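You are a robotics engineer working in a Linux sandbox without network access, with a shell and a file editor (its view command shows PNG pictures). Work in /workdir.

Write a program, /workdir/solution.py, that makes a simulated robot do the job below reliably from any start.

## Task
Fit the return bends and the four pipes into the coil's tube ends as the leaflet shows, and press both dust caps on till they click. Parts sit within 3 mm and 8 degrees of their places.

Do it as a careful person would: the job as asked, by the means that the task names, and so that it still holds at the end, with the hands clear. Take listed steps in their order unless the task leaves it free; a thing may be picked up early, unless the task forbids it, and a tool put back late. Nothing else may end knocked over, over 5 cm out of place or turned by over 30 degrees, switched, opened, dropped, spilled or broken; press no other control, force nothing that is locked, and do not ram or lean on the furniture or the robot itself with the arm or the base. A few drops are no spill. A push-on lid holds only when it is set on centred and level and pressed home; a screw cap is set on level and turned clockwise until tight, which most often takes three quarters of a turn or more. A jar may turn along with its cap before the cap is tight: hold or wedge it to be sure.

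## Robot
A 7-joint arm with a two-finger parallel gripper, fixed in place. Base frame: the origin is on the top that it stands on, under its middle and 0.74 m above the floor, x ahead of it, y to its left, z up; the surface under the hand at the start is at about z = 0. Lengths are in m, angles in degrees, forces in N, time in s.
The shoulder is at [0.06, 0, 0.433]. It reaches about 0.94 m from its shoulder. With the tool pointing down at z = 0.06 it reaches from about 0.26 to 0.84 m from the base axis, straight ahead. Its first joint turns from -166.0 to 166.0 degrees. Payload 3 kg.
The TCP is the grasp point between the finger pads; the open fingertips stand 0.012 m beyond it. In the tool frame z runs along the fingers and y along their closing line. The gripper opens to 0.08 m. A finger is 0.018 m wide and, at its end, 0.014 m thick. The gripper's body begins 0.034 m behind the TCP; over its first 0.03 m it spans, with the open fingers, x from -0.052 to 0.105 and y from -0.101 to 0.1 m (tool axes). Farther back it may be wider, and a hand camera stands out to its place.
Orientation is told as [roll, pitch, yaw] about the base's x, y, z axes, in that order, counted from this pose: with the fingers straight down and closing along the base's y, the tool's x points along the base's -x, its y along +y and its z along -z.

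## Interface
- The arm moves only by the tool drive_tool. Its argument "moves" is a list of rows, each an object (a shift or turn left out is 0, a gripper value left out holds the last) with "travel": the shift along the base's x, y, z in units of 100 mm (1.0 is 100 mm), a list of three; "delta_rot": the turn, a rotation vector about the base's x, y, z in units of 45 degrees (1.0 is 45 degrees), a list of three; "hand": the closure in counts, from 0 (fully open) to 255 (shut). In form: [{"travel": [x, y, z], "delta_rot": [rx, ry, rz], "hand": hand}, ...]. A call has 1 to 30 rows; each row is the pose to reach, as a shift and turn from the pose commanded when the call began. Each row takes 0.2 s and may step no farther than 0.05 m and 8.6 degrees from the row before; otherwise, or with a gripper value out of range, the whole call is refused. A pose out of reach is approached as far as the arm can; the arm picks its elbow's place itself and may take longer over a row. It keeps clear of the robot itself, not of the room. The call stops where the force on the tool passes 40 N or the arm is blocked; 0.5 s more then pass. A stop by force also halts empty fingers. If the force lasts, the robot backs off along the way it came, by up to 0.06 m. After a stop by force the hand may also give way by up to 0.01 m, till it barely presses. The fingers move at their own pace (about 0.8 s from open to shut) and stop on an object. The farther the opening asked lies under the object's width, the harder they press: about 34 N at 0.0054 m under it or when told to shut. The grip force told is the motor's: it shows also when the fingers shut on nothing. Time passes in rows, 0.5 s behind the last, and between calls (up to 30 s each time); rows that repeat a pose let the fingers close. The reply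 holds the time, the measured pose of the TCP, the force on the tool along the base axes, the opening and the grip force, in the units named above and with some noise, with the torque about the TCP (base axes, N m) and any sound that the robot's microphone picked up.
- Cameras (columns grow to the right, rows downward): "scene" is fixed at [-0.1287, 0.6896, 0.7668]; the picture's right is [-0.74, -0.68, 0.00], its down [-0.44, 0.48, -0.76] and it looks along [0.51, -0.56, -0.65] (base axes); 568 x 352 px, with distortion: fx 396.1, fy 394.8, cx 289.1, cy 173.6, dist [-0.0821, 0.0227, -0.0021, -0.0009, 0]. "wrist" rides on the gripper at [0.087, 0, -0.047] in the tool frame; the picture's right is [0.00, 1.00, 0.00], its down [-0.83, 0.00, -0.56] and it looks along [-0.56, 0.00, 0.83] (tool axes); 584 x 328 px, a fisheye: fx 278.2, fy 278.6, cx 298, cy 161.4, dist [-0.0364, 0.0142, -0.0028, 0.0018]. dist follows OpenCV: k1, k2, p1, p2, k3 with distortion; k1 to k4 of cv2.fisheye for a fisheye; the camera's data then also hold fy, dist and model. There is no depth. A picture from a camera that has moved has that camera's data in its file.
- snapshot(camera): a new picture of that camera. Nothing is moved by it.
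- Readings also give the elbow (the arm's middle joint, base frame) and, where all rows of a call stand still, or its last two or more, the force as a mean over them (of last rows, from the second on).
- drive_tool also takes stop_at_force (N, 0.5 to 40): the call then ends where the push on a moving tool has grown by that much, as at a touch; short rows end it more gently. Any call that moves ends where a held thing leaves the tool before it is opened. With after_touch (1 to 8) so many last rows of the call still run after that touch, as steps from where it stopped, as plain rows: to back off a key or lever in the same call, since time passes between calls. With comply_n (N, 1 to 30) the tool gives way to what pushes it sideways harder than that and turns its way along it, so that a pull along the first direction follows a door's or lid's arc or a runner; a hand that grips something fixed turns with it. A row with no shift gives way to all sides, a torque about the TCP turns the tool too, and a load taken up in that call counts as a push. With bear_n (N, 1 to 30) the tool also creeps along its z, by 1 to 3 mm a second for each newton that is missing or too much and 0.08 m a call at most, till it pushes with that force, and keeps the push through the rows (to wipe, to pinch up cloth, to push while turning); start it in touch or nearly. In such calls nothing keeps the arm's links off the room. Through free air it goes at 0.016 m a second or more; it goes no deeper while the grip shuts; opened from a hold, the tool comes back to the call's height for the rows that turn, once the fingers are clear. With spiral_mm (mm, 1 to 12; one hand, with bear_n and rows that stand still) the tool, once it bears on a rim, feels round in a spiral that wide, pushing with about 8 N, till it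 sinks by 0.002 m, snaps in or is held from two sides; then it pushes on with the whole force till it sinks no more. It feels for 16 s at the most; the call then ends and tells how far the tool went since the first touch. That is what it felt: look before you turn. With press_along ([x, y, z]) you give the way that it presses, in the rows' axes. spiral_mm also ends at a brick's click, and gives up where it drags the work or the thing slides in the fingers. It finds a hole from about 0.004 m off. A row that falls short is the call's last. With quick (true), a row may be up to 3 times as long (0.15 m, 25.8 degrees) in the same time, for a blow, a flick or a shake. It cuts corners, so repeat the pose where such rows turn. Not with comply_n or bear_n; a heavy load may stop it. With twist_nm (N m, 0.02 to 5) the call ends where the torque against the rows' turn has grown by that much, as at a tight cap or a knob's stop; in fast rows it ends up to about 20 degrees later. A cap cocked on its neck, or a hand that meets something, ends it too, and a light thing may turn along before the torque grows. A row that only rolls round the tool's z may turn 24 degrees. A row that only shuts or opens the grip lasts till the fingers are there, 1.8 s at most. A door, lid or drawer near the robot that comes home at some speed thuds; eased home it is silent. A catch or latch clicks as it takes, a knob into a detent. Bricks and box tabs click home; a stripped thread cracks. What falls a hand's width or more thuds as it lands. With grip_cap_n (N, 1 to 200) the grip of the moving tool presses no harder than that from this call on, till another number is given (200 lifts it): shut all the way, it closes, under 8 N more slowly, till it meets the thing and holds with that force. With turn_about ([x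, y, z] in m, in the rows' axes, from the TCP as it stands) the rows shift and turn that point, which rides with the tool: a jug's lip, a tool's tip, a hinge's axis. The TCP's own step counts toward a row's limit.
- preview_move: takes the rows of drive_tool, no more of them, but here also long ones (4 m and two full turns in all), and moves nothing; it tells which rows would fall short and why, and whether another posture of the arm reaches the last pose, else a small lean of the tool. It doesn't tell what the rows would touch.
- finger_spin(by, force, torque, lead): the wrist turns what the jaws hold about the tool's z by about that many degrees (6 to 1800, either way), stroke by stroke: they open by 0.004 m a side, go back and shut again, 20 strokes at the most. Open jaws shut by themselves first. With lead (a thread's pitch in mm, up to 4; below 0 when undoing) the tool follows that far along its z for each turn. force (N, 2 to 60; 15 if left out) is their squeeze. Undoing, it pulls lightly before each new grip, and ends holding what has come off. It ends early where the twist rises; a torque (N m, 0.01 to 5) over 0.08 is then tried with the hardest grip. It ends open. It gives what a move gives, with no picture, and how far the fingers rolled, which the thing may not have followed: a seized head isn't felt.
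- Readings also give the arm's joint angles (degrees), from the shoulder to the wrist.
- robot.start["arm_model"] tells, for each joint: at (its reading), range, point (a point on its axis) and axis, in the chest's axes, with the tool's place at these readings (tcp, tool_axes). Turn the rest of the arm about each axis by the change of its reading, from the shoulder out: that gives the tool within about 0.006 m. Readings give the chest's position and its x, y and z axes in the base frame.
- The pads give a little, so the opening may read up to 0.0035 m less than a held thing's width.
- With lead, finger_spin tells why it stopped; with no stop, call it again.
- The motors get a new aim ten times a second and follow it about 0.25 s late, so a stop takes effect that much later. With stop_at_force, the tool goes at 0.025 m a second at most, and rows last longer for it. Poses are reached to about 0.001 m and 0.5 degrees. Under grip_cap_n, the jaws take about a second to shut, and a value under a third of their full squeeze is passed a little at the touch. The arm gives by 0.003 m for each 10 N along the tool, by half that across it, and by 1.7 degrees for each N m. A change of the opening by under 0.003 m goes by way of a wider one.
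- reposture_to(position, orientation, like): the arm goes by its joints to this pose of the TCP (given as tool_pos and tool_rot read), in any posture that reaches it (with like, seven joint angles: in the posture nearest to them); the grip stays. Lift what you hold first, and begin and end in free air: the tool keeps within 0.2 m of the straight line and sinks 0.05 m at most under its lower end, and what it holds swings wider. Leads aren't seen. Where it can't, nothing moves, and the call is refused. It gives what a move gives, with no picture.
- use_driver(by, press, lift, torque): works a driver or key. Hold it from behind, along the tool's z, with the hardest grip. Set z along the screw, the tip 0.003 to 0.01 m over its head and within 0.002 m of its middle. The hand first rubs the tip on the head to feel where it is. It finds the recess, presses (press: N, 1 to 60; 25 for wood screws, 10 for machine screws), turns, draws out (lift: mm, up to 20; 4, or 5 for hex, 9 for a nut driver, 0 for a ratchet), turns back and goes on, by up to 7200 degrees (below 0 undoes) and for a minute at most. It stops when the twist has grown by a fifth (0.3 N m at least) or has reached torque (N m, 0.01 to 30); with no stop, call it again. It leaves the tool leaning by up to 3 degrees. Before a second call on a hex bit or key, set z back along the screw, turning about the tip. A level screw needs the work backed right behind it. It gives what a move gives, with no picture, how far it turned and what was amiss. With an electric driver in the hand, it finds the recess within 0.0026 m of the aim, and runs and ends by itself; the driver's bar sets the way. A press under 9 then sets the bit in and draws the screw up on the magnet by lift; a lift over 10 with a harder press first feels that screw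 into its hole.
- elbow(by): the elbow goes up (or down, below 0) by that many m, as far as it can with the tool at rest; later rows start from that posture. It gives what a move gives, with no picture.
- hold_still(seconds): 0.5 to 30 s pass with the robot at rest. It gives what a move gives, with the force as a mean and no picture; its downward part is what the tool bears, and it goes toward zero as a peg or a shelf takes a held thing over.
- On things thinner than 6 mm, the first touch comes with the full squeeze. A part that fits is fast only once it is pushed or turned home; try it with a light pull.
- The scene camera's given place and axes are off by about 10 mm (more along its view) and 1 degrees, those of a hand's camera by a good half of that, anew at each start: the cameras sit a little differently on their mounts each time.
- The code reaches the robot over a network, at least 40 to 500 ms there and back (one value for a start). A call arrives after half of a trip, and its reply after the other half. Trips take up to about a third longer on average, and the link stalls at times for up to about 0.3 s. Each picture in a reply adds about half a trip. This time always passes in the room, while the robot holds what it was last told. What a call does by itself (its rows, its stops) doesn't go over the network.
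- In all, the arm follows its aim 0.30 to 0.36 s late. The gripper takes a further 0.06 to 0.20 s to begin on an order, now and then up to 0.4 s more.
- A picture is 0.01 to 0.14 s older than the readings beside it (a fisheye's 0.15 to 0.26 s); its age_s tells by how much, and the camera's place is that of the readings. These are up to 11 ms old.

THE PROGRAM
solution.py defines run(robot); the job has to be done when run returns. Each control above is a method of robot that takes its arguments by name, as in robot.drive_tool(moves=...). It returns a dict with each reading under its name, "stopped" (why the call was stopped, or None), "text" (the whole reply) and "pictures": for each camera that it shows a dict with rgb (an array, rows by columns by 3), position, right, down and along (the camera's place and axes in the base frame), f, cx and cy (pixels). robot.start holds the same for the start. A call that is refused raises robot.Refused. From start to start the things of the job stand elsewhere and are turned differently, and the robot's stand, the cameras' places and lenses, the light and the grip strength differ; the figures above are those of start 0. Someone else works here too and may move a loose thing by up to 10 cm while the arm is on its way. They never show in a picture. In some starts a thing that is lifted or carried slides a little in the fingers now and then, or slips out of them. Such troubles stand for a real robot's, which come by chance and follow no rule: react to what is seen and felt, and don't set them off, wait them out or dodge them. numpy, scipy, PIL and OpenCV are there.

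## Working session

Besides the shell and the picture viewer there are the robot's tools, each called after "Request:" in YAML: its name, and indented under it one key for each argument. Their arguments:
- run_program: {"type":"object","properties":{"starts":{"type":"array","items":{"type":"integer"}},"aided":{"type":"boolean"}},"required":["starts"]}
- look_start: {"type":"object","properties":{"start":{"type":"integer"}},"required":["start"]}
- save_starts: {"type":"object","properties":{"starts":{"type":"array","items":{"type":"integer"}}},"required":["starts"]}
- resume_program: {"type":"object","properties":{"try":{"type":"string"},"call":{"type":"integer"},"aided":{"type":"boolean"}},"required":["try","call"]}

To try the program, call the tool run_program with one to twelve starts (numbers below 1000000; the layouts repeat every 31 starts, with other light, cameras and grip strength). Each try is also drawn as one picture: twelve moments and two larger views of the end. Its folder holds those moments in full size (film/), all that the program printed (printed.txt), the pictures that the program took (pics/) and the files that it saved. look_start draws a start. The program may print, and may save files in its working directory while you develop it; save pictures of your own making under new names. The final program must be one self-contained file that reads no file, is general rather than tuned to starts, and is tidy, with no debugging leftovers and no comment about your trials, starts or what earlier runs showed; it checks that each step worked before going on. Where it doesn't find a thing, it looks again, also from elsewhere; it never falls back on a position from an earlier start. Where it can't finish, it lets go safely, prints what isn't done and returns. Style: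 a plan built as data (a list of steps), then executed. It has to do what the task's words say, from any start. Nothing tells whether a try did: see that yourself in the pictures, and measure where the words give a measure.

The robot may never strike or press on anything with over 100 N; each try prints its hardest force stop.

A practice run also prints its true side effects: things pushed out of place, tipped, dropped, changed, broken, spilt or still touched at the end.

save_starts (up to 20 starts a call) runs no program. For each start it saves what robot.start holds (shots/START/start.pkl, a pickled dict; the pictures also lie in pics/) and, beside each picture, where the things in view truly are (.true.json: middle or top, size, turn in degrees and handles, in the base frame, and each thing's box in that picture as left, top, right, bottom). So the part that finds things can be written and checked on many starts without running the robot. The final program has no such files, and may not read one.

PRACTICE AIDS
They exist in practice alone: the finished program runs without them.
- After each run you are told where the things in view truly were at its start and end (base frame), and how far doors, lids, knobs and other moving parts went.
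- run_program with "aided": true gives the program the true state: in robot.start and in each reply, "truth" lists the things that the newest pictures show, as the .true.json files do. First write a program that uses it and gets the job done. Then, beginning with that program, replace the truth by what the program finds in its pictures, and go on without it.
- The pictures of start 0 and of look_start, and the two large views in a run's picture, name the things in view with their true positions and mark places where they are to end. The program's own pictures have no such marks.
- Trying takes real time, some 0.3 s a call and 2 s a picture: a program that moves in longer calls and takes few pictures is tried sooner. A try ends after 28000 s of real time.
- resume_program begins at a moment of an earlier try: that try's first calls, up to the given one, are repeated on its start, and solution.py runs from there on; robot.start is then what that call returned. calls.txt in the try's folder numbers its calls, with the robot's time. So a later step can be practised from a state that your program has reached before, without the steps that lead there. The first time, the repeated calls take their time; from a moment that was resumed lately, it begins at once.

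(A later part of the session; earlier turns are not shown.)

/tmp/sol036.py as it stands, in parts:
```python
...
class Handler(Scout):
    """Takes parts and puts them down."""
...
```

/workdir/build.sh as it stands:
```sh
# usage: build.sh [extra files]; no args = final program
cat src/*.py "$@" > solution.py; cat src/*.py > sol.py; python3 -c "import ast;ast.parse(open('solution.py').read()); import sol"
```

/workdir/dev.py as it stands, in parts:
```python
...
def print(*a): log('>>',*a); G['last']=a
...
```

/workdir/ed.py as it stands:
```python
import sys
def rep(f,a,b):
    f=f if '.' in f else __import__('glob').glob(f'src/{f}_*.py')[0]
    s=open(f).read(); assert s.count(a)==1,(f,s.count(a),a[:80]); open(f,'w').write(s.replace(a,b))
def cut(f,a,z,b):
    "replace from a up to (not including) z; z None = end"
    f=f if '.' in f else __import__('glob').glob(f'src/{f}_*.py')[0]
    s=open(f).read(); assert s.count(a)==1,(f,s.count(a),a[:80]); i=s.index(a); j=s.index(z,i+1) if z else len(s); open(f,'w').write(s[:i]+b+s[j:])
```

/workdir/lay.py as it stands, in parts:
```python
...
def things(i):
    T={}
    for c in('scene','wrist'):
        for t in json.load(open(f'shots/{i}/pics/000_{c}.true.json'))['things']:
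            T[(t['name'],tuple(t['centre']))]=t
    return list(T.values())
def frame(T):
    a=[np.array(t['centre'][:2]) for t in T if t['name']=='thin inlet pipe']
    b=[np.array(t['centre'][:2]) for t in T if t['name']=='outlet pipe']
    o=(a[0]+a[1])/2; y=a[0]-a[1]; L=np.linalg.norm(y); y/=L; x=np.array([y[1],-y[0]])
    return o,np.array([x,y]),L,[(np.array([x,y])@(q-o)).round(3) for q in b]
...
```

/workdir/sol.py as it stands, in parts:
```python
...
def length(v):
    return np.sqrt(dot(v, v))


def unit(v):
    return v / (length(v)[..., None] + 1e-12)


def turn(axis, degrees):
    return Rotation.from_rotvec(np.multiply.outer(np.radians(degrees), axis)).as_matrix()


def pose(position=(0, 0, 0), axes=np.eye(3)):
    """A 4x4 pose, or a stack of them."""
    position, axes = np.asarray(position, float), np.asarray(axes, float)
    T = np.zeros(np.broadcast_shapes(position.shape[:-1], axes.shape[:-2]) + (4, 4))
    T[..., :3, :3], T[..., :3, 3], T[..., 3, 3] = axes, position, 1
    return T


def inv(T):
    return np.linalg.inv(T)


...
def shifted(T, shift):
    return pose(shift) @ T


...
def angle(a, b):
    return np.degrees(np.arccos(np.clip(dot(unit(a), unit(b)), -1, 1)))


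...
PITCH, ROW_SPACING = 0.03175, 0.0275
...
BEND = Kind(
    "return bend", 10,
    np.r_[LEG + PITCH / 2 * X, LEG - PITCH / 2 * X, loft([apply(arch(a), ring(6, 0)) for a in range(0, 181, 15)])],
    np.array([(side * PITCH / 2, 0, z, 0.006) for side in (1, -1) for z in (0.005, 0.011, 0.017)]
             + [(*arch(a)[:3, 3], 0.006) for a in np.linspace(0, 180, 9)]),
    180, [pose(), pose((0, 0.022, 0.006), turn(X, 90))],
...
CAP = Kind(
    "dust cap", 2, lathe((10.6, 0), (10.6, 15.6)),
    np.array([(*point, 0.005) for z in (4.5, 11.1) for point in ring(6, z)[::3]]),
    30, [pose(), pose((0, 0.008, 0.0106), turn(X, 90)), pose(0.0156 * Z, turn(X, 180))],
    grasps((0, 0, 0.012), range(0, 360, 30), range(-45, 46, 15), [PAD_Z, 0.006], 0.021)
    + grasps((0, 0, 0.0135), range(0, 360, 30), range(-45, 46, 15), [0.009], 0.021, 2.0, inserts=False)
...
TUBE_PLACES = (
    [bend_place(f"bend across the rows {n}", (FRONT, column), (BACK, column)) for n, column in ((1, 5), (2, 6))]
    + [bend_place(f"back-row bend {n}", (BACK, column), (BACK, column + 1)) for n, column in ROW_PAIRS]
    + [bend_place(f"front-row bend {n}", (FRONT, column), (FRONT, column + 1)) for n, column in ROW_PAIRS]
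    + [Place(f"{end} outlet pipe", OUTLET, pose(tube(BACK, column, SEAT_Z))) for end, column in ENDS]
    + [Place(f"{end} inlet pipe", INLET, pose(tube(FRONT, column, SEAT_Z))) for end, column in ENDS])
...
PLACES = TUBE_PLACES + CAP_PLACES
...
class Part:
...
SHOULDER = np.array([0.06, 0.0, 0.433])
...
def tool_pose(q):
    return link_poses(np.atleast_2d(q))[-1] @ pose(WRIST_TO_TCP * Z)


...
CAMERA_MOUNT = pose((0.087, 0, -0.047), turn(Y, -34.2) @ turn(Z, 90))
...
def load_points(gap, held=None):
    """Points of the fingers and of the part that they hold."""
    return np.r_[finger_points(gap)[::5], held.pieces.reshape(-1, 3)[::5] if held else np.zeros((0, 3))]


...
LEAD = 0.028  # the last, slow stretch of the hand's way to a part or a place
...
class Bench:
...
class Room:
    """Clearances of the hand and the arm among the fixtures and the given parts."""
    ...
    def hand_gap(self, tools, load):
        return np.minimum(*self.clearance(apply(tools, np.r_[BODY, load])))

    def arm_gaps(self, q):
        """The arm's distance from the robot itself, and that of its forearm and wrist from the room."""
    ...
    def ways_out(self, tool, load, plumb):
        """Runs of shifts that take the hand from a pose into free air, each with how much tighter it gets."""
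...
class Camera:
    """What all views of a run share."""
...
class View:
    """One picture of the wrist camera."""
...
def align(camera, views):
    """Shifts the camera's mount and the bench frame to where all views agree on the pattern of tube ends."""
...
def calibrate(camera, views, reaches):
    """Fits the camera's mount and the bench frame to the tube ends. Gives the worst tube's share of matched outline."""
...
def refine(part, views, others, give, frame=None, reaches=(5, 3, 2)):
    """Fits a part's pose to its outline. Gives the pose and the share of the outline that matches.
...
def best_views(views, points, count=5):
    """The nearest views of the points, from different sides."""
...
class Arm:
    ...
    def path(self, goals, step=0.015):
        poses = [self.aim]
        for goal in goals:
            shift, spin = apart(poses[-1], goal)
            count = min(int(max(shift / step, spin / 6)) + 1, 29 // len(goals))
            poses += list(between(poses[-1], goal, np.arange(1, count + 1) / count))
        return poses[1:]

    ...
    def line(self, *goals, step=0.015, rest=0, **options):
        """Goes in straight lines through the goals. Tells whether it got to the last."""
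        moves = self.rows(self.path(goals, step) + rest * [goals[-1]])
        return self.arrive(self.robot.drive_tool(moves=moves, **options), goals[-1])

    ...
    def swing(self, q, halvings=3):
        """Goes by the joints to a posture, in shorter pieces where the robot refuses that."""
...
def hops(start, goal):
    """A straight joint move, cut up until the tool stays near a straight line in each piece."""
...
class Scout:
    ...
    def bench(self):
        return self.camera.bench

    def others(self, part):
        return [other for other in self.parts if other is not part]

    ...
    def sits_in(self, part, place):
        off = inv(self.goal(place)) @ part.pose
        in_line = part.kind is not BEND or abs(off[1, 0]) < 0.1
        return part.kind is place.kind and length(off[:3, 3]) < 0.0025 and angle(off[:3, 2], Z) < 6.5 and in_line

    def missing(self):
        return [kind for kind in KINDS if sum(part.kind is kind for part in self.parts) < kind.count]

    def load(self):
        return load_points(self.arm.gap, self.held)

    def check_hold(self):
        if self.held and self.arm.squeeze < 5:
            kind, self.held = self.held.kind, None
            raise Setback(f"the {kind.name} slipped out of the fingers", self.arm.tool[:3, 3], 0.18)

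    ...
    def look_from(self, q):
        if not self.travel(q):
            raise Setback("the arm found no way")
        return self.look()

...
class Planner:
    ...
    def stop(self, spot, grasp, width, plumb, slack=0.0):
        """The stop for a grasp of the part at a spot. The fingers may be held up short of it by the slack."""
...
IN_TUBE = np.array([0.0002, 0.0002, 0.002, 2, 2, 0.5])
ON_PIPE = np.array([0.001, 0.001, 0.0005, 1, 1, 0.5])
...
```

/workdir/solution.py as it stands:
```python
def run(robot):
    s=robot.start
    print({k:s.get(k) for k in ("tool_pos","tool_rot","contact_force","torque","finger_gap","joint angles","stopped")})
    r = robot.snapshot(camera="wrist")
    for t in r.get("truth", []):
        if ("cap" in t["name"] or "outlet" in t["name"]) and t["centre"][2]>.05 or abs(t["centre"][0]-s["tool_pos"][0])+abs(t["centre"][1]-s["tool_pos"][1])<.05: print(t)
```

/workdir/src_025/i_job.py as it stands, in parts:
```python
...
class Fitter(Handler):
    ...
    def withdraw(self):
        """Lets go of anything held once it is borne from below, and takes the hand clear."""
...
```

```bash
cd /workdir
cat > offv.py <<'EOF'
# views from a clean run's pics (tool pose rebuilt from the camera data)
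import os,json,cv2
from sol import *
def views(run,coil,yaw):
    d=f'runs/{run}/pics'; cam=Camera(); V={}
    for i in sorted(int(f[:-10]) for f in os.listdir(d) if f.endswith('wrist.png'))[1:]:
        j=json.load(open(f'{d}/{i:03d}_wrist.json')); j['rgb']=cv2.imread(f'{d}/{i:03d}_wrist.png')[...,::-1].copy()
        R=Rotation.from_matrix(np.c_[j['right'],j['down'],j['along']]).as_matrix()
        V[i]=View(cam,j,pose(j['position'],R)@inv(CAMERA_MOUNT),.08 if len(V)<17 else .04)
        if i>620: break
    cam.bench=Bench(pose(coil,turn(Z,yaw))); v=list(V.values())[:9]
    align(cam,v); print('cal',calibrate(cam,v,(8,5,3,2,2)),cam.bench.frame[:3,3].round(4))
    return cam,V
EOF
cat > /tmp/a.py <<'EOF'
import sys; sys.path.insert(0,'/workdir')
from offv import *
cam,V=views('036_start109',(.318,-.106,0),-45)
P=[Part(p.kind,cam.bench.frame@p.pose,p) for p in PLACES]
for part in (P[14],P[10],P[15]):
  for ids in ([496],[526],[530,533,538,541,544,547],[550,554,557],[562,567,571]):
    vs=best_views([V[i] for i in ids],part.spine)
    if not vs: continue
    seen,m=refine(part,vs,[p for p in P if p is not part],ON_PIPE if part.kind is CAP else IN_TUBE,part.pose)
    off=inv(part.pose)@seen; print(part.place.name,ids[0],len(vs),'m%.2f'%m,(off[:3,3]*1e3).round(1),'tilt %.1f'%angle(off[:3,2],Z))
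EOF
python3 /tmp/a.py
```

```text
cal 0.8112449799196787 [ 0.319  -0.1068  0.0006]
right dust cap 496 1 m1.00 [-0.7  0.3 -0. ] tilt 0.1
right dust cap 530 3 m0.93 [-0.2  0.3 -0.6] tilt 0.1
right dust cap 550 3 m0.99 [-0.1 -0.  -0.9] tilt 0.0
right dust cap 562 3 m0.99 [-0.1 -0.4 -0.6] tilt 0.1
right outlet pipe 496 1 m0.45 [-0.  0. -0.] tilt 0.7
right outlet pipe 530 3 m0.58 [-0.  -0.1  2.4] tilt 3.1
right outlet pipe 550 3 m0.70 [0.  0.  0.2] tilt 0.3
right outlet pipe 562 3 m0.77 [ 0.  0. -0.] tilt 0.4
left dust cap 526 1 m0.96 [-0.2  0.9 -0.2] tilt 0.1
left dust cap 530 5 m1.00 [ 0.1  0.2 -0.9] tilt 0.2
left dust cap 550 1 m1.00 [-0.1  0.1  0. ] tilt 0.0
left dust cap 562 1 m1.00 [-0.1  0.   0. ] tilt 0.1
```

```bash
cd /workdir; cat > /tmp/w.py <<'EOF'
import sys; sys.path.insert(0,'/workdir')
from ed import rep,cut
cut('g','    def sits_in(self, part, place):','    def missing(self):','''    def sits_in(self, part, place):
        """Whether a part is in a place. A cap may be farther off, as it rides on the top of its pipe."""
        off = inv(self.bench.frame @ place.pose) @ part.pose
        near = length(off[:3, 3]) < (0.005 if part.kind is CAP else 0.0025)
        in_line = part.kind is not BEND or abs(off[1, 0]) < 0.1
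        return part.kind is place.kind and near and angle(off[:3, 2], Z) < 6.5 and in_line

''')
rep('g','''        self.held = None  # the part in the fingers, posed in the tool frame
''','''        self.held = None  # the part in the fingers, posed in the tool frame
        self.capped = []  # the places where a cap has clicked
''')
rep('g','''                    part.place = next((place for place in PLACES if self.sits_in(part, place)), None)''',
'''                    part.place = next((place for place in TUBE_PLACES + self.capped if self.sits_in(part, place)), None)''')
rep('g','''        if self.held and self.arm.squeeze < 5:''','''        if self.held and not self.arm.holding:''')
rep('f','''    @property
    def clicked(self):''','''    @property
    def holding(self):
        return self.squeeze > 5 and self.gap > 0.001

    @property
    def clicked(self):''')
rep('i','if down and arm.squeeze > 5:','if down and arm.holding:')
rep('f','''    def ease_to(self, goal, offset):''','''    def withdraw(self, *goals):
        """Goes out through the goals, and once more for the last if something has cut that short."""
        if not self.line(*goals, stop_at_force=15):
            self.line(goals[-1], stop_at_force=15)

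    def ease_to(self, goal, offset):''')
rep('i','arm.line(*way_out[not arrived:], stop_at_force=15)','arm.withdraw(*way_out[not arrived:])')
rep('i','''        arm.line(*way_out, stop_at_force=15)
''','''        arm.withdraw(*way_out)
''')
rep('i','arm.line(hover, stop_at_force=15)','arm.withdraw(hover)')
rep('i','arm.line(shifted(arm.aim, max(stop.tool[2, 3] + LEAD - arm.aim[2, 3], 0) * Z), hover, stop_at_force=15)','arm.withdraw(shifted(arm.aim, max(stop.tool[2, 3] + LEAD - arm.aim[2, 3], 0) * Z), hover)')
cut('g','    def travel(self, goal):','    def look_from(self, q):','''    def back_off(self, room, hemmed_in):
        """Takes the hand a little higher in a straight line, or all the way out from between things."""
        tool = self.arm.tool
        upward = 0.02 * Z + 0.01 * unit((tool[:3, 3] - SHOULDER) * (1, 1, 0)) * (not hemmed_in)
        ways = room.ways_out(tool, self.load(), False) if hemmed_in else []
        _, shifts = min(ways, key=lambda way: way[0], default=(0, [upward]))
        self.arm.line(shifted(tool, shifts[-1]), stop_at_force=10)

    def travel(self, goal):
        """Goes through free air to a posture. Tells whether there was a way."""
        room = Room(self.bench, self.parts)
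        for tried in range(4):
            hemmed_in = room.hand_gap(shifted(self.arm.tool, [-0.01 * Z]), self.load())[0] < 0
            route = not hemmed_in and room.route(self.arm.q, goal, self.load(), self.rng, direct=not tried)
            there = route and all(self.arm.swing(q) for a, b in zip([self.arm.q] + route, route) for q in hops(a, b))
            self.check_hold()
            if there:
                return True
            self.back_off(room, hemmed_in)
        return False

''')
rep('i','''        """Measures a fitted part. Tells whether it sits in its place."""
''','''        """Measures a fitted part. Tells whether it sits in its place. A capped pipe is measured by its cap."""
        caps = [cap for cap in self.others(part) if cap.place in self.capped]
        if any(length((cap.middle - part.middle)[:2]) < PITCH / 2 for cap in caps):
            return True
''')
rep('i','''        part.place = place
        self.confirm''','''        part.place = place
        if place.kind is CAP:
            self.capped.append(place)
        self.confirm''')
EOF
python3 /tmp/w.py && sh build.sh && awk 'length>120{print FNR": "$0}' solution.py
cat > /tmp/b.py <<'EOF'
import sys,glob,pickle; sys.path.insert(0,'/workdir')
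from sol import *
b=Bench(pose((.25,.2,0)),np.full(1600,.2)); room=Room(b,[])
q=np.array([19.6,34.5,18.4,158.3,121.9,-2.8,89.7]); T=tool_pose(q)[0]
for dz in (0,.01,.02,.04,.06):
    t=shifted(T,dz*Z); L=load_points(0.0)
    print(dz,room.hand_gap(shifted(t,[-.01*Z,0*Z]),L),room.arm_gaps(q[None]),[(round(float(c),1),s[-1].round(3).tolist()) for c,s in room.ways_out(t,L,False)][:2])
# how often would ordinary reposture starts count as hemmed in (empty coil, fingers 60 mm)?
for f in sorted(glob.glob('runs/035*/dump.pkl')):
    d=pickle.load(open(f,'rb')); room=Room(Bench(*d['bench']),[]); Q=d['Q']
    qs=np.array([a[4] for a,c in zip(Q,Q[1:]) if c[1]=='reposture_to' and a[1]!='reposture_to'])
    g=room.hand_gap(shifted(tool_pose(qs),-.01*Z),load_points(.05)); print(f[9:17],len(g),(np.sort(g)[:4]*1e3).round(),end='; ')
EOF
python3 /tmp/b.py
```

```text
0 [0.00629004 0.008     ] (array([0.03680669]), array([0.09018334])) [(0.0, [0.0, -0.0, 0.056]), (0.0, [0.018, 0.001, 0.068])]
0.01 [0.008 0.013] (array([0.03680669]), array([0.09018334])) [(0.0, [0.0, -0.0, 0.056]), (0.0, [0.018, 0.001, 0.068])]
0.02 [0.013 0.013] (array([0.03680669]), array([0.09018334])) [(0.0, [0.0, -0.0, 0.056]), (0.0, [0.018, 0.001, 0.068])]
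0.04 [0.02 0.02] (array([0.03680669]), array([0.09018334])) [(0.0, [0.0, -0.0, 0.056]), (0.0, [0.018, 0.001, 0.068])]
0.06 [0.02 0.02] (array([0.03680669]), array([0.09018334])) [(0.0, [0.0, -0.0, 0.056]), (0.0, [0.018, 0.001, 0.068])]
start102 101 [13. 20. 20. 20.]; start104 109 [13. 13. 20. 20.]; start105 121 [ 5. 20. 20. 20.]; start106 103 [13. 13. 20. 20.]; start108 77 [13. 20. 20. 20.]; start110 83 [13. 20. 20. 20.]; start111 61 [13. 20. 20. 20.]; start113 116 [20. 20. 20. 20.]; start114 94 [20. 20. 20. 20.]; start115 117 [20. 20. 20. 20.]; start94/ 86 [13. 20. 20. 20.]; start99/ 73 [20. 20. 20. 20.]; 
```

```bash
cd /workdir; python3 - <<'EOF'
from ed import rep
rep('g','''self.load())[0] < 0
            route = not hemmed_in and room.route(self.arm.q, goal, self.load(), self.rng, direct=not tried)''','''self.load())[0] < 0.008
            route = (tried or not hemmed_in) and room.route(self.arm.q, goal, self.load(), self.rng, direct=not tried)''')
EOF
cat > dev_c.py <<'EOF'

def run(robot):
    keys=("tool_pos","tool_rot","contact_force","torque","joint angles","stopped")
    print([robot.start.get(k) for k in keys])
    class Spy:
        start=robot.start; Refused=robot.Refused
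        def __getattr__(s,n):
            def f(**k):
                r=getattr(robot,n)(**k); print(n,[r.get(k) for k in keys[::2]],r["stopped"]); return r
            return f
    h=Handler(Spy()); h.camera.bench=Bench(pose((.25,.2,0)),np.full(1600,.2))
    room=Room(h.bench,[]); print(room.hand_gap(shifted(h.arm.tool,[-.01*Z,0*Z]),h.load()),room.arm_gaps(h.arm.q[None]))
    print(h.travel(np.array([60,0,0,135,0,45,0.])))
EOF
sh build.sh dev_c.py
```

```text
(no output)
```

Request:
resume_program:
  try: "036_start107"
  call: 127
  aided: false

```text
start 107: the program ran to its end; ended at 248 s after 3 calls; force stops 2, the hardest at 40 N; side effects: none; picture: runs/039_start107/film.png
truly, at the start (base frame, m): thin inlet pipe middle [0.3, 0.58, 0.044], turned -90.0 degrees; outlet pipe middle [0.35, 0.58, 0.039], turned -90.0 degrees; thin inlet pipe middle [0.3, -0.18, 0.044], turned -90.0 degrees; outlet pipe middle [0.35, -0.18, 0.039], turned -90.0 degrees; return bend middle [0.388, 0.32, 0.022], turned 144.0 degrees; return bend middle [0.201, 0.076, 0.03], turned -73.0 degrees; return bend middle [0.179, 0.275, 0.026], turned 9.0 degrees; return bend middle [0.4, 0.26, 0.022], turned -70.0 degrees; return bend middle [0.357, 0.381, 0.022], turned 61.0 degrees; return bend middle [0.377, 0.087, 0.022], turned -132.0 degrees; return bend middle [0.129, 0.659, 0.022], turned -122.0 degrees; return bend middle [0.212, -0.201, 0.022], turned 145.0 degrees; return bend middle [0.179, 0.408, 0.026], turned -177.0 degrees; return bend middle [0.338, 0.023, 0.006], turned 13.0 degrees; dust cap middle [0.092, 0.519, 0.008], turned 135.0 degrees; dust cap middle [0.392, 0.004, 0.008], turned -162.0 degrees
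truly, at the end (base frame, m): thin inlet pipe middle [0.3, 0.58, 0.044], turned -90.0 degrees; outlet pipe middle [0.35, 0.58, 0.039], turned -90.0 degrees; thin inlet pipe middle [0.3, -0.18, 0.044], turned -90.0 degrees; outlet pipe middle [0.35, -0.18, 0.039], turned -90.0 degrees; return bend middle [0.388, 0.32, 0.022], turned 144.0 degrees; return bend middle [0.033, 0.468, 0.022], turned 0.0 degrees; return bend middle [0.4, 0.26, 0.022], turned -70.0 degrees; return bend middle [0.357, 0.381, 0.022], turned 61.0 degrees; return bend middle [0.377, 0.087, 0.022], turned -132.0 degrees; return bend middle [0.129, 0.659, 0.022], turned -122.0 degrees; return bend middle [0.179, 0.408, 0.026], turned -177.0 degrees; return bend middle [0.338, 0.023, 0.006], turned 13.0 degrees; dust cap middle [0.092, 0.519, 0.008], turned 135.0 degrees; dust cap middle [0.392, 0.004, 0.008], turned -162.0 degrees; circuit chart middle [0.555, 0.442, 0.133], turned -87.0 degrees
[[0.2125, 0.0925, 0.0667], [-2.4, -12.3, -175.6], [-3.0, -0.9, 1.7], [-0.01, 0.02, -0.04], [20.7, 32.2, 18.4, 157.6, 123.2, -1.3, 89.9], 'the force on the tool passed its limit at 40 N (the readings are from after the stop); the commanded pose is now the measured one']
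[-0.001 -0.001] (array([0.04679271]), array([0.1052582]))
drive_tool [[0.2125, 0.0907, 0.1237], [0.9, 0.6, -0.1], [-12.0, 27.7, 47.4, 160.5, 128.8, -15.6, 80.4]] None
reposture_to [[0.3635, 0.4502, 0.3198], [0.2, -0.3, 0.5], [40.6, 3.9, 13.8, 135.8, 31.3, 29.8, 20.7]] None
reposture_to [[0.3101, 0.4331, 0.329], [1.3, -0.5, -0.7], [43.3, 0.0, 16.7, 134.9, -0.1, 45.2, 0.1]] None
True
```

```bash
cd /workdir; sh build.sh dev.py; awk 'length>120{print FNR": "$0}' sol.py; cp -r src src_040
```

```text
(no output)
```

Request:
run_program:
  starts: [107,109,123,138,140,154,129,130,134,135,137,146]
  aided: false

```text
start 107: the program ran to its end; ended at 2275 s after 1030 calls; force stops 0; side effects: none; picture: runs/040_start107/film.png
truly, at the start (base frame, m): thin inlet pipe middle [0.3, 0.58, 0.044], turned -90.0 degrees; outlet pipe middle [0.35, 0.58, 0.039], turned -90.0 degrees; thin inlet pipe middle [0.3, -0.18, 0.044], turned -90.0 degrees; outlet pipe middle [0.35, -0.18, 0.039], turned -90.0 degrees; return bend middle [0.388, 0.32, 0.022], turned 144.0 degrees; return bend middle [0.201, 0.076, 0.03], turned -73.0 degrees; return bend middle [0.179, 0.275, 0.026], turned 9.0 degrees; return bend middle [0.4, 0.26, 0.022], turned -70.0 degrees; return bend middle [0.357, 0.381, 0.022], turned 61.0 degrees; return bend middle [0.377, 0.087, 0.022], turned -132.0 degrees; return bend middle [0.129, 0.659, 0.022], turned -122.0 degrees; return bend middle [0.212, -0.201, 0.022], turned 145.0 degrees; return bend middle [0.179, 0.408, 0.026], turned -177.0 degrees; return bend middle [0.338, 0.023, 0.006], turned 13.0 degrees; dust cap middle [0.092, 0.519, 0.008], turned 135.0 degrees; dust cap middle [0.392, 0.004, 0.008], turned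 -162.0 degrees
truly, at the end (base frame, m): thin inlet pipe middle [0.3, 0.58, 0.044], turned -90.0 degrees; outlet pipe middle [0.35, 0.58, 0.039], turned -90.0 degrees; thin inlet pipe middle [0.3, -0.18, 0.044], turned -90.0 degrees; outlet pipe middle [0.35, -0.18, 0.039], turned -90.0 degrees; return bend middle [0.236, 0.081, 0.084], turned 90.0 degrees; return bend middle [0.25, 0.184, 0.084], turned -30.0 degrees; return bend middle [0.236, 0.145, 0.084], turned -91.0 degrees; return bend middle [0.25, 0.216, 0.084], turned 150.0 degrees; return bend middle [0.263, 0.319, 0.084], turned -90.0 degrees; return bend middle [0.264, 0.065, 0.084], turned -90.0 degrees; return bend middle [0.264, 0.129, 0.084], turned 90.0 degrees; return bend middle [0.264, 0.256, 0.084], turned 90.0 degrees; return bend middle [0.236, 0.272, 0.084], turned -90.0 degrees; dust cap middle [0.092, 0.519, 0.008], turned 135.0 degrees; dust cap middle [0.392, 0.004, 0.008], turned -162.0 degrees
('Not done (no return bend is to be had):', 'fit the front-row bend 4; fit the right outlet pipe; fi

start 109: the program ran to its end; ended at 946 s after 514 calls; force stops 0; side effects: none; picture: runs/040_start109/film.png
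truly, at the start (base frame, m): thin inlet pipe middle [0.622, 0.127, 0.044], turned -135.0 degrees; outlet pipe middle [0.658, 0.092, 0.039], turned -135.0 degrees; thin inlet pipe middle [0.085, -0.41, 0.044], turned -135.0 degrees; outlet pipe middle [0.12, -0.446, 0.039], turned -135.0 degrees; return bend middle [0.26, 0.136, 0.022], turned 118.0 degrees; return bend middle [0.175, -0.31, 0.022], turned 120.0 degrees; return bend middle [0.426, 0.175, 0.022], turned 135.0 degrees; return bend middle [0.113, -0.543, 0.022], turned 57.0 degrees; return bend middle [0.373, 0.038, 0.027], turned -44.0 degrees; return bend middle [0.323, -0.272, 0.022], turned -116.0 degrees; return bend middle [0.734, 0.125, 0.022], turned 3.0 degrees; return bend middle [0.255, -0.32, 0.022], turned 54.0 degrees; return bend middle [0.49, -0.079, 0.022], turned -104.0 degrees; dust cap middle [0.532, 0.253, 0.008], turned -15.0 degrees; dust cap middle [0.047, -0.462, 0.008], turned 11.0 degrees; leaflet middle [0.357, -0.488, 0.133], turned -133.0 degrees
truly, at the end (base frame, m): thin inlet pipe middle [0.191, -0.214, 0.1], turned 15.0 degrees; outlet pipe middle [0.199, -0.245, 0.095], turned -135.0 degrees; thin inlet pipe middle [0.438, 0.033, 0.1], turned -105.0 degrees; outlet pipe middle [0.446, 0.002, 0.095], turned -74.0 degrees; return bend middle [0.224, -0.181, 0.084], turned 46.0 degrees; return bend middle [0.277, -0.167, 0.084], turned -135.0 degrees; return bend middle [0.269, -0.136, 0.084], turned 45.0 degrees; return bend middle [0.359, -0.046, 0.084], turned -135.0 degrees; return bend middle [0.367, -0.076, 0.084], turned -135.0 degrees; return bend middle [0.329, -0.095, 0.084], turned -75.0 degrees; return bend middle [0.412, -0.032, 0.084], turned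 -135.0 degrees; return bend middle [0.232, -0.211, 0.084], turned 45.0 degrees; return bend middle [0.307, -0.117, 0.084], turned -76.0 degrees; return bend middle [0.404, -0.001, 0.084], turned -135.0 degrees; dust cap middle [0.199, -0.245, 0.124], turned -34.0 degrees; dust cap middle [0.446, 0.002, 0.124], turned 11.0 degrees
('All the parts are in their places, and both caps have clicked.',)

start 123: the program ran to its end; ended at 1168 s after 679 calls; force stops 0; side effects: none; picture: runs/040_start123/film.png
truly, at the start (base frame, m): thin inlet pipe middle [0.35, 0.63, 0.044], turned -90.0 degrees; outlet pipe middle [0.4, 0.63, 0.039], turned -90.0 degrees; thin inlet pipe middle [0.35, -0.13, 0.044], turned -90.0 degrees; outlet pipe middle [0.4, -0.13, 0.039], turned -90.0 degrees; return bend middle [0.419, 0.422, 0.022], turned -155.0 degrees; return bend middle [0.226, 0.279, 0.006], turned 90.0 degrees; return bend middle [0.377, 0.501, 0.022], turned -22.0 degrees; return bend middle [0.44, -0.255, 0.022], turned -70.0 degrees; return bend middle [0.114, 0.366, 0.022], turned -11.0 degrees; return bend middle [0.42, 0.146, 0.022], turned -117.0 degrees; return bend middle [0.103, 0.509, 0.022], turned 46.0 degrees; return bend middle [0.445, -0.127, 0.022], turned -169.0 degrees; return bend middle [0.089, 0.635, 0.022], turned -86.0 degrees; return bend middle [0.172, -0.036, 0.022], turned 27.0 degrees; dust cap middle [0.232, 0.577, 0.008], turned -66.0 degrees; dust cap middle [0.289, -0.219, 0.008], turned -119.0 degrees
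truly, at the end (base frame, m): thin inlet pipe middle [0.286, 0.083, 0.1], turned -90.0 degrees; outlet pipe middle [0.314, 0.067, 0.095], turned 30.0 degrees; thin inlet pipe middle [0.286, 0.433, 0.1], turned -28.0 degrees; outlet pipe middle [0.314, 0.417, 0.095], turned -30.0 degrees; return bend middle [0.314, 0.178, 0.084], turned -90.0 degrees; return bend middle [0.286, 0.385, 0.084], turned -90.0 degrees; return bend middle [0.3, 0.266, 0.084], turned -30.0 degrees; return bend middle [0.314, 0.369, 0.084], turned -90.0 degrees; return bend middle [0.3, 0.234, 0.084], turned -30.0 degrees; return bend middle [0.286, 0.131, 0.084], turned -90.0 degrees; return bend middle [0.286, 0.321, 0.084], turned -90.0 degrees; return bend middle [0.314, 0.115, 0.084], turned -90.0 degrees; return bend middle [0.314, 0.306, 0.084], turned -90.0 degrees; return bend middle [0.286, 0.194, 0.084], turned 90.0 degrees; dust cap middle [0.314, 0.067, 0.124], turned -66.0 degrees; dust cap middle [0.314, 0.417, 0.124], turned -117.0 degrees
('All the parts are in their places, and both caps have clicked.',)

start 138: the program ran to its end; ended at 2510 s after 986 calls; force stops 0; side effects: none; picture: runs/040_start138/film.png
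truly, at the start (base frame, m): thin inlet pipe middle [0.3, 0.58, 0.044], turned -90.0 degrees; outlet pipe middle [0.35, 0.58, 0.039], turned -90.0 degrees; thin inlet pipe middle [0.3, -0.18, 0.044], turned -90.0 degrees; outlet pipe middle [0.35, -0.18, 0.039], turned -90.0 degrees; return bend middle [0.388, 0.32, 0.022], turned 144.0 degrees; return bend middle [0.201, 0.076, 0.03], turned -73.0 degrees; return bend middle [0.179, 0.275, 0.026], turned 9.0 degrees; return bend middle [0.4, 0.26, 0.022], turned -70.0 degrees; return bend middle [0.357, 0.381, 0.022], turned 61.0 degrees; return bend middle [0.377, 0.087, 0.022], turned -132.0 degrees; return bend middle [0.129, 0.659, 0.022], turned -122.0 degrees; return bend middle [0.212, -0.201, 0.022], turned 145.0 degrees; return bend middle [0.179, 0.408, 0.026], turned -177.0 degrees; return bend middle [0.338, 0.023, 0.006], turned 13.0 degrees; dust cap middle [0.092, 0.519, 0.008], turned 135.0 degrees; dust cap middle [0.392, 0.004, 0.008], turned -162.0 degrees
truly, at the end (base frame, m): thin inlet pipe middle [0.3, 0.58, 0.044], turned -90.0 degrees; outlet pipe middle [0.35, 0.58, 0.039], turned -90.0 degrees; thin inlet pipe middle [0.3, -0.18, 0.044], turned -90.0 degrees; outlet pipe middle [0.35, -0.18, 0.039], turned -90.0 degrees; return bend middle [0.236, 0.081, 0.084], turned 91.0 degrees; return bend middle [0.25, 0.184, 0.084], turned -30.0 degrees; return bend middle [0.236, 0.144, 0.084], turned -90.0 degrees; return bend middle [0.25, 0.216, 0.084], turned 150.0 degrees; return bend middle [0.264, 0.319, 0.084], turned -90.0 degrees; return bend middle [0.264, 0.065, 0.084], turned -90.0 degrees; return bend middle [0.264, 0.129, 0.084], turned 90.0 degrees; return bend middle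 [0.264, 0.256, 0.084], turned 90.0 degrees; return bend middle [0.236, 0.271, 0.084], turned -91.0 degrees; dust cap middle [0.092, 0.519, 0.008], turned 135.0 degrees; dust cap middle [0.392, 0.004, 0.008], turned -162.0 degrees; circuit chart middle [0.555, 0.442, 0.133], turned -87.0 degrees
CRASH ValueError: zero-size array to reduction operation maximum which has no identity
(Setback('no return bend is to be had'),)

start 140: the program ran to its end; ended at 935 s after 471 calls; force stops 0; side effects: none; picture: runs/040_start140/film.png
truly, at the start (base frame, m): thin inlet pipe middle [0.622, 0.127, 0.044], turned -135.0 degrees; outlet pipe middle [0.658, 0.092, 0.039], turned -135.0 degrees; thin inlet pipe middle [0.085, -0.41, 0.044], turned -135.0 degrees; outlet pipe middle [0.12, -0.446, 0.039], turned -135.0 degrees; return bend middle [0.26, 0.136, 0.022], turned 118.0 degrees; return bend middle [0.175, -0.31, 0.022], turned 120.0 degrees; return bend middle [0.426, 0.175, 0.022], turned 135.0 degrees; return bend middle [0.113, -0.543, 0.022], turned 57.0 degrees; return bend middle [0.373, 0.038, 0.027], turned -44.0 degrees; return bend middle [0.323, -0.272, 0.022], turned -116.0 degrees; return bend middle [0.734, 0.125, 0.022], turned 3.0 degrees; return bend middle [0.255, -0.32, 0.022], turned 54.0 degrees; return bend middle [0.49, -0.079, 0.022], turned -104.0 degrees; dust cap middle [0.532, 0.253, 0.008], turned -15.0 degrees; dust cap middle [0.047, -0.462, 0.008], turned 11.0 degrees; circuit chart middle [0.693, -0.144, 0.133], turned -138.0 degrees
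truly, at the end (base frame, m): thin inlet pipe middle [0.191, -0.214, 0.1], turned 105.0 degrees; outlet pipe middle [0.446, 0.002, 0.095], turned -75.0 degrees; thin inlet pipe middle [0.438, 0.033, 0.1], turned -105.0 degrees; outlet pipe middle [0.199, -0.245, 0.095], turned -136.0 degrees; return bend middle [0.404, -0.001, 0.084], turned 46.0 degrees; return bend middle [0.232, -0.211, 0.084], turned -134.0 degrees; return bend middle [0.269, -0.136, 0.084], turned -135.0 degrees; return bend middle [0.359, -0.046, 0.084], turned -135.0 degrees; return bend middle [0.412, -0.032, 0.084], turned -135.0 degrees; return bend middle [0.329, -0.095, 0.084], turned -75.0 degrees; return bend middle [0.367, -0.077, 0.084], turned 45.0 degrees; return bend middle [0.224, -0.181, 0.084], turned 45.0 degrees; return bend middle [0.307, -0.117, 0.084], turned -75.0 degrees; return bend middle [0.277, -0.166, 0.084], turned -135.0 degrees; dust cap middle [0.446, 0.002, 0.124], turned -16.0 degrees; dust cap middle [0.199, -0.245, 0.124], turned 5.0 degrees
('All the parts are in their places, and both caps have clicked.',)

start 154: the program ran to its end; ended at 1427 s after 782 calls; force stops 0; side effects: none; picture: runs/040_start154/film.png
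truly, at the start (base frame, m): thin inlet pipe middle [0.35, 0.63, 0.044], turned -90.0 degrees; outlet pipe middle [0.4, 0.63, 0.039], turned -90.0 degrees; thin inlet pipe middle [0.35, -0.13, 0.044], turned -90.0 degrees; outlet pipe middle [0.4, -0.13, 0.039], turned -90.0 degrees; return bend middle [0.419, 0.422, 0.022], turned -155.0 degrees; return bend middle [0.226, 0.279, 0.006], turned 90.0 degrees; return bend middle [0.377, 0.501, 0.022], turned -22.0 degrees; return bend middle [0.44, -0.255, 0.022], turned -70.0 degrees; return bend middle [0.114, 0.366, 0.022], turned -11.0 degrees; return bend middle [0.42, 0.146, 0.022], turned -117.0 degrees; return bend middle [0.103, 0.509, 0.022], turned 46.0 degrees; return bend middle [0.445, -0.127, 0.022], turned -169.0 degrees; return bend middle [0.089, 0.635, 0.022], turned -86.0 degrees; return bend middle [0.172, -0.036, 0.022], turned 27.0 degrees; dust cap middle [0.232, 0.577, 0.008], turned -66.0 degrees; dust cap middle [0.289, -0.219, 0.008], turned -119.0 degrees
truly, at the end (base frame, m): thin inlet pipe middle [0.286, 0.083, 0.1], turned -90.0 degrees; outlet pipe middle [0.314, 0.067, 0.095], turned 30.0 degrees; thin inlet pipe middle [0.286, 0.433, 0.1], turned -29.0 degrees; outlet pipe middle [0.314, 0.417, 0.095], turned -30.0 degrees; return bend middle [0.3, 0.234, 0.084], turned 150.0 degrees; return bend middle [0.286, 0.385, 0.084], turned -90.0 degrees; return bend middle [0.314, 0.369, 0.084], turned -90.0 degrees; return bend middle [0.286, 0.194, 0.084], turned -90.0 degrees; return bend middle [0.3, 0.266, 0.084], turned -29.0 degrees; return bend middle [0.286, 0.131, 0.084], turned -90.0 degrees; return bend middle [0.314, 0.306, 0.084], turned 90.0 degrees; return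 bend middle [0.314, 0.115, 0.084], turned -90.0 degrees; return bend middle [0.314, 0.179, 0.084], turned -90.0 degrees; return bend middle [0.286, 0.322, 0.084], turned 90.0 degrees; dust cap middle [0.314, 0.417, 0.124], turned -68.0 degrees; dust cap middle [0.314, 0.067, 0.124], turned -119.0 degrees
('All the parts are in their places, and both caps have clicked.',)

start 129: the program ran to its end; ended at 1136 s after 613 calls; force stops 0; side effects: none; picture: runs/040_start129/film.png
truly, at the start (base frame, m): thin inlet pipe middle [0.35, 0.58, 0.044], turned -90.0 degrees; outlet pipe middle [0.4, 0.58, 0.039], turned -90.0 degrees; thin inlet pipe middle [0.35, -0.18, 0.044], turned -90.0 degrees; outlet pipe middle [0.4, -0.18, 0.039], turned -90.0 degrees; return bend middle [0.312, 0.714, 0.022], turned 127.0 degrees; return bend middle [0.193, -0.228, 0.022], turned -165.0 degrees; return bend middle [0.161, 0.399, 0.022], turned 162.0 degrees; return bend middle [0.214, 0.034, 0.022], turned 49.0 degrees; return bend middle [0.17, 0.589, 0.022], turned 7.0 degrees; return bend middle [0.455, -0.207, 0.022], turned -48.0 degrees; return bend middle [0.142, 0.307, 0.022], turned 126.0 degrees; return bend middle [0.451, 0.091, 0.022], turned 121.0 degrees; return bend middle [0.219, 0.484, 0.022], turned -99.0 degrees; return bend middle [0.395, 0.026, 0.022], turned -67.0 degrees; dust cap middle [0.413, 0.21, 0.008], turned -25.0 degrees; dust cap middle [0.207, -0.13, 0.008], turned -176.0 degrees
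truly, at the end (base frame, m): thin inlet pipe middle [0.286, 0.033, 0.1], turned -90.0 degrees; outlet pipe middle [0.314, 0.017, 0.095], turned -90.0 degrees; thin inlet pipe middle [0.286, 0.383, 0.1], turned -30.0 degrees; outlet pipe middle [0.314, 0.367, 0.095], turned -30.0 degrees; return bend middle [0.314, 0.319, 0.084], turned 90.0 degrees; return bend middle [0.286, 0.081, 0.084], turned -90.0 degrees; return bend middle [0.314, 0.129, 0.084], turned 90.0 degrees; return bend middle [0.286, 0.335, 0.084], turned -90.0 degrees; return bend middle [0.286, 0.145, 0.084], turned -90.0 degrees; return bend middle [0.314, 0.065, 0.084], turned -90.0 degrees; return bend middle [0.3, 0.184, 0.084], turned 151.0 degrees; return bend middle [0.286, 0.272, 0.084], turned 90.0 degrees; return bend middle [0.314, 0.256, 0.084], turned -90.0 degrees; return bend middle [0.3, 0.216, 0.084], turned -30.0 degrees; dust cap middle [0.314, 0.367, 0.124], turned -29.0 degrees; dust cap middle [0.314, 0.017, 0.124], turned 178.0 degrees
('All the parts are in their places, and both caps have clicked.',)

start 130: the program ran to its end; ended at 1000 s after 593 calls; force stops 0; side effects: none; picture: runs/040_start130/film.png
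truly, at the start (base frame, m): thin inlet pipe middle [0.35, 0.73, 0.044], turned -90.0 degrees; outlet pipe middle [0.4, 0.73, 0.039], turned -90.0 degrees; thin inlet pipe middle [0.35, -0.03, 0.044], turned -90.0 degrees; outlet pipe middle [0.4, -0.03, 0.039], turned -90.0 degrees; return bend middle [0.144, 0.819, 0.022], turned -143.0 degrees; return bend middle [0.403, 0.273, 0.022], turned -179.0 degrees; return bend middle [0.413, 0.694, 0.022], turned -14.0 degrees; return bend middle [0.194, 0.252, 0.022], turned 62.0 degrees; return bend middle [0.442, 0.331, 0.022], turned 122.0 degrees; return bend middle [0.257, 0.062, 0.026], turned -158.0 degrees; return bend middle [0.125, 0.517, 0.022], turned 124.0 degrees; return bend middle [0.289, -0.166, 0.022], turned 82.0 degrees; return bend middle [0.224, 0.484, 0.006], turned -89.0 degrees; return bend middle [0.288, 0.0, 0.022], turned -62.0 degrees; dust cap middle [0.167, 0.424, 0.008], turned 45.0 degrees; dust cap middle [0.444, -0.072, 0.008], turned 63.0 degrees
truly, at the end (base frame, m): thin inlet pipe middle [0.286, 0.183, 0.1], turned -180.0 degrees; outlet pipe middle [0.314, 0.168, 0.095], turned 90.0 degrees; thin inlet pipe middle [0.286, 0.533, 0.1], turned -60.0 degrees; outlet pipe middle [0.314, 0.517, 0.095], turned -30.0 degrees; return bend middle [0.286, 0.421, 0.084], turned 90.0 degrees; return bend middle [0.314, 0.279, 0.084], turned 90.0 degrees; return bend middle [0.3, 0.334, 0.084], turned -30.0 degrees; return bend middle [0.286, 0.294, 0.084], turned 90.0 degrees; return bend middle [0.3, 0.366, 0.084], turned 150.0 degrees; return bend middle [0.314, 0.215, 0.084], turned -90.0 degrees; return bend middle [0.314, 0.469, 0.084], turned 90.0 degrees; return bend middle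 [0.286, 0.231, 0.084], turned 90.0 degrees; return bend middle [0.286, 0.485, 0.084], turned 90.0 degrees; return bend middle [0.314, 0.406, 0.084], turned 90.0 degrees; dust cap middle [0.314, 0.168, 0.124], turned 47.0 degrees; dust cap middle [0.314, 0.517, 0.124], turned 59.0 degrees
('All the parts are in their places, and both caps have clicked.',)

start 134: the program ran to its end; ended at 1210 s after 695 calls; force stops 0; side effects: none; picture: runs/040_start134/film.png
truly, at the start (base frame, m): thin inlet pipe middle [0.35, 0.43, 0.044], turned -90.0 degrees; outlet pipe middle [0.4, 0.43, 0.039], turned -90.0 degrees; thin inlet pipe middle [0.35, -0.33, 0.044], turned -90.0 degrees; outlet pipe middle [0.4, -0.33, 0.039], turned -90.0 degrees; return bend middle [0.415, 0.052, 0.022], turned 108.0 degrees; return bend middle [0.192, -0.269, 0.022], turned 86.0 degrees; return bend middle [0.181, 0.29, 0.022], turned -51.0 degrees; return bend middle [0.403, -0.003, 0.022], turned -147.0 degrees; return bend middle [0.384, 0.499, 0.022], turned 24.0 degrees; return bend middle [0.252, -0.345, 0.022], turned 7.0 degrees; return bend middle [0.206, 0.364, 0.022], turned 14.0 degrees; return bend middle [0.4, -0.087, 0.022], turned -139.0 degrees; return bend middle [0.089, 0.379, 0.022], turned 29.0 degrees; return bend middle [0.357, -0.19, 0.006], turned 36.0 degrees; dust cap middle [0.161, 0.117, 0.008], turned -52.0 degrees; circuit chart middle [0.571, 0.299, 0.133], turned -98.0 degrees
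truly, at the end (base frame, m): thin inlet pipe middle [0.286, -0.117, 0.1], turned -90.0 degrees; outlet pipe middle [0.314, -0.133, 0.095], turned -91.0 degrees; thin inlet pipe middle [0.286, 0.233, 0.1], turned -150.0 degrees; outlet pipe middle [0.314, 0.217, 0.095], turned -30.0 degrees; return bend middle [0.286, -0.069, 0.084], turned 90.0 degrees; return bend middle [0.286, 0.121, 0.084], turned 90.0 degrees; return bend middle [0.313, 0.106, 0.084], turned -90.0 degrees; return bend middle [0.314, -0.085, 0.084], turned 90.0 degrees; return bend middle [0.3, 0.066, 0.084], turned -30.0 degrees; return bend middle [0.314, -0.022, 0.084], turned 90.0 degrees; return bend middle [0.286, -0.006, 0.084], turned -90.0 degrees; return bend middle [0.3, 0.034, 0.084], turned -30.0 degrees; return bend middle [0.314, 0.169, 0.084], turned 90.0 degrees; return bend middle [0.286, 0.185, 0.084], turned -90.0 degrees; dust cap middle [0.314, 0.217, 0.124], turned -32.0 degrees; dust cap middle [0.314, -0.133, 0.124], turned 62.0 degrees
('All the parts are in their places, and both caps have clicked.',)

start 135: the program ran to its end; ended at 1516 s after 729 calls; force stops 0; side effects: none; picture: runs/040_start135/film.png
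truly, at the start (base frame, m): thin inlet pipe middle [0.764, 0.339, 0.044], turned -135.0 degrees; outlet pipe middle [0.799, 0.304, 0.039], turned -135.0 degrees; thin inlet pipe middle [0.226, -0.198, 0.044], turned -135.0 degrees; outlet pipe middle [0.262, -0.233, 0.039], turned -135.0 degrees; return bend middle [0.507, 0.427, 0.022], turned 2.0 degrees; return bend middle [0.241, 0.002, 0.006], turned 63.0 degrees; return bend middle [0.517, 0.318, 0.022], turned 129.0 degrees; return bend middle [0.495, -0.042, 0.022], turned 67.0 degrees; return bend middle [0.557, 0.129, 0.027], turned 87.0 degrees; return bend middle [0.273, -0.383, 0.022], turned 142.0 degrees; return bend middle [0.65, 0.153, 0.022], turned -2.0 degrees; return bend middle [0.529, 0.036, 0.022], turned -164.0 degrees; return bend middle [0.719, 0.387, 0.022], turned 80.0 degrees; return bend middle [0.173, -0.057, 0.022], turned -105.0 degrees; dust cap middle [0.466, 0.29, 0.008], turned 53.0 degrees; dust cap middle [0.38, 0.155, 0.008], turned -115.0 degrees
truly, at the end (base frame, m): thin inlet pipe middle [0.579, 0.245, 0.1], turned 134.0 degrees; outlet pipe middle [0.34, -0.033, 0.095], turned -15.0 degrees; thin inlet pipe middle [0.332, -0.002, 0.1], turned -74.0 degrees; outlet pipe middle [0.587, 0.214, 0.095], turned -75.0 degrees; return bend middle [0.553, 0.18, 0.084], turned 45.0 degrees; return bend middle [0.545, 0.211, 0.084], turned -135.0 degrees; return bend middle [0.374, 0.001, 0.084], turned 45.0 degrees; return bend middle [0.411, 0.077, 0.084], turned -135.0 degrees; return bend middle [0.448, 0.095, 0.084], turned 105.0 degrees; return bend middle [0.366, 0.032, 0.084], turned -136.0 degrees; return bend middle [0.419, 0.046, 0.084], turned -135.0 degrees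; return bend middle [0.471, 0.117, 0.084], turned -75.0 degrees; return bend middle [0.5, 0.166, 0.084], turned 46.0 degrees; return bend middle [0.509, 0.136, 0.084], turned 45.0 degrees; dust cap middle [0.587, 0.214, 0.124], turned 57.0 degrees; dust cap middle [0.34, -0.033, 0.124], turned 65.0 degrees
('All the parts are in their places, and both caps have clicked.',)

start 137: the program ran to its end; ended at 993 s after 575 calls; force stops 0; side effects: none; picture: runs/040_start137/film.png
truly, at the start (base frame, m): thin inlet pipe middle [0.35, 0.13, 0.044], turned -90.0 degrees; outlet pipe middle [0.4, 0.13, 0.039], turned -90.0 degrees; thin inlet pipe middle [0.35, -0.63, 0.044], turned -90.0 degrees; outlet pipe middle [0.4, -0.63, 0.039], turned -90.0 degrees; return bend middle [0.378, -0.173, 0.006], turned -79.0 degrees; return bend middle [0.226, -0.297, 0.026], turned -8.0 degrees; return bend middle [0.423, -0.07, 0.022], turned -173.0 degrees; return bend middle [0.351, -0.339, 0.03], turned 92.0 degrees; return bend middle [0.302, 0.226, 0.022], turned 28.0 degrees; return bend middle [0.445, -0.309, 0.022], turned 73.0 degrees; return bend middle [0.182, -0.098, 0.022], turned 67.0 degrees; return bend middle [0.43, -0.703, 0.022], turned 136.0 degrees; return bend middle [0.398, 0.217, 0.022], turned -67.0 degrees; return bend middle [0.149, -0.505, 0.022], turned 80.0 degrees; dust cap middle [0.435, -0.187, 0.008], turned -140.0 degrees; dust cap middle [0.205, -0.583, 0.008], turned 2.0 degrees
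truly, at the end (base frame, m): thin inlet pipe middle [0.286, -0.417, 0.1], turned -92.0 degrees; outlet pipe middle [0.314, -0.433, 0.095], turned -30.0 degrees; thin inlet pipe middle [0.286, -0.067, 0.1], turned 89.0 degrees; outlet pipe middle [0.314, -0.083, 0.095], turned -89.0 degrees; return bend middle [0.286, -0.306, 0.084], turned -90.0 degrees; return bend middle [0.3, -0.266, 0.084], turned -30.0 degrees; return bend middle [0.314, -0.385, 0.084], turned 90.0 degrees; return bend middle [0.3, -0.234, 0.084], turned -30.0 degrees; return bend middle [0.286, -0.178, 0.084], turned 90.0 degrees; return bend middle [0.286, -0.369, 0.084], turned 90.0 degrees; return bend middle [0.314, -0.131, 0.084], turned -90.0 degrees; return bend middle [0.314, -0.194, 0.084], turned -90.0 degrees; return bend middle [0.314, -0.321, 0.084], turned -90.0 degrees; return bend middle [0.286, -0.115, 0.084], turned 90.0 degrees; dust cap middle [0.314, -0.433, 0.124], turned -137.0 degrees; dust cap middle [0.314, -0.083, 0.124], turned -3.0 degrees
('All the parts are in their places, and both caps have clicked.',)

start 146: the program ran to its end; ended at 1013 s after 555 calls; force stops 0; side effects: none; picture: runs/040_start146/film.png
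truly, at the start (base frame, m): thin inlet pipe middle [0.83, -0.35, 0.044], turned -180.0 degrees; outlet pipe middle [0.83, -0.4, 0.039], turned -180.0 degrees; thin inlet pipe middle [0.07, -0.35, 0.044], turned -180.0 degrees; outlet pipe middle [0.07, -0.4, 0.039], turned -180.0 degrees; return bend middle [0.439, -0.338, 0.03], turned 173.0 degrees; return bend middle [0.43, -0.443, 0.022], turned -146.0 degrees; return bend middle [0.847, -0.157, 0.022], turned 88.0 degrees; return bend middle [-0.019, -0.418, 0.022], turned -165.0 degrees; return bend middle [0.58, -0.442, 0.022], turned -70.0 degrees; return bend middle [0.009, -0.358, 0.022], turned -162.0 degrees; return bend middle [0.635, -0.428, 0.022], turned 98.0 degrees; return bend middle [0.278, -0.211, 0.022], turned -111.0 degrees; return bend middle [0.549, -0.181, 0.022], turned 5.0 degrees; return bend middle [0.418, -0.223, 0.022], turned 179.0 degrees; dust cap middle [0.67, -0.374, 0.008], turned -124.0 degrees; dust cap middle [0.123, -0.21, 0.008], turned -19.0 degrees
truly, at the end (base frame, m): thin inlet pipe middle [0.283, -0.286, 0.1], turned 60.0 degrees; outlet pipe middle [0.267, -0.314, 0.095], turned -120.0 degrees; thin inlet pipe middle [0.633, -0.286, 0.1], turned 176.0 degrees; outlet pipe middle [0.617, -0.314, 0.095], turned -120.0 degrees; return bend middle [0.521, -0.286, 0.084], turned 0.0 degrees; return bend middle [0.395, -0.286, 0.084], turned 180.0 degrees; return bend middle [0.585, -0.286, 0.084], turned 0.0 degrees; return bend middle [0.434, -0.3, 0.084], turned -120.0 degrees; return bend middle [0.315, -0.314, 0.084], turned 0.0 degrees; return bend middle [0.506, -0.314, 0.084], turned 0.0 degrees; return bend middle [0.569, -0.314, 0.084], turned 0.0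 degrees; return bend middle [0.378, -0.314, 0.084], turned -180.0 degrees; return bend middle [0.466, -0.3, 0.084], turned 60.0 degrees; return bend middle [0.331, -0.286, 0.084], turned 180.0 degrees; dust cap middle [0.617, -0.314, 0.124], turned -127.0 degrees; dust cap middle [0.267, -0.314, 0.124], turned -103.0 degrees
('All the parts are in their places, and both caps have clicked.',)
```

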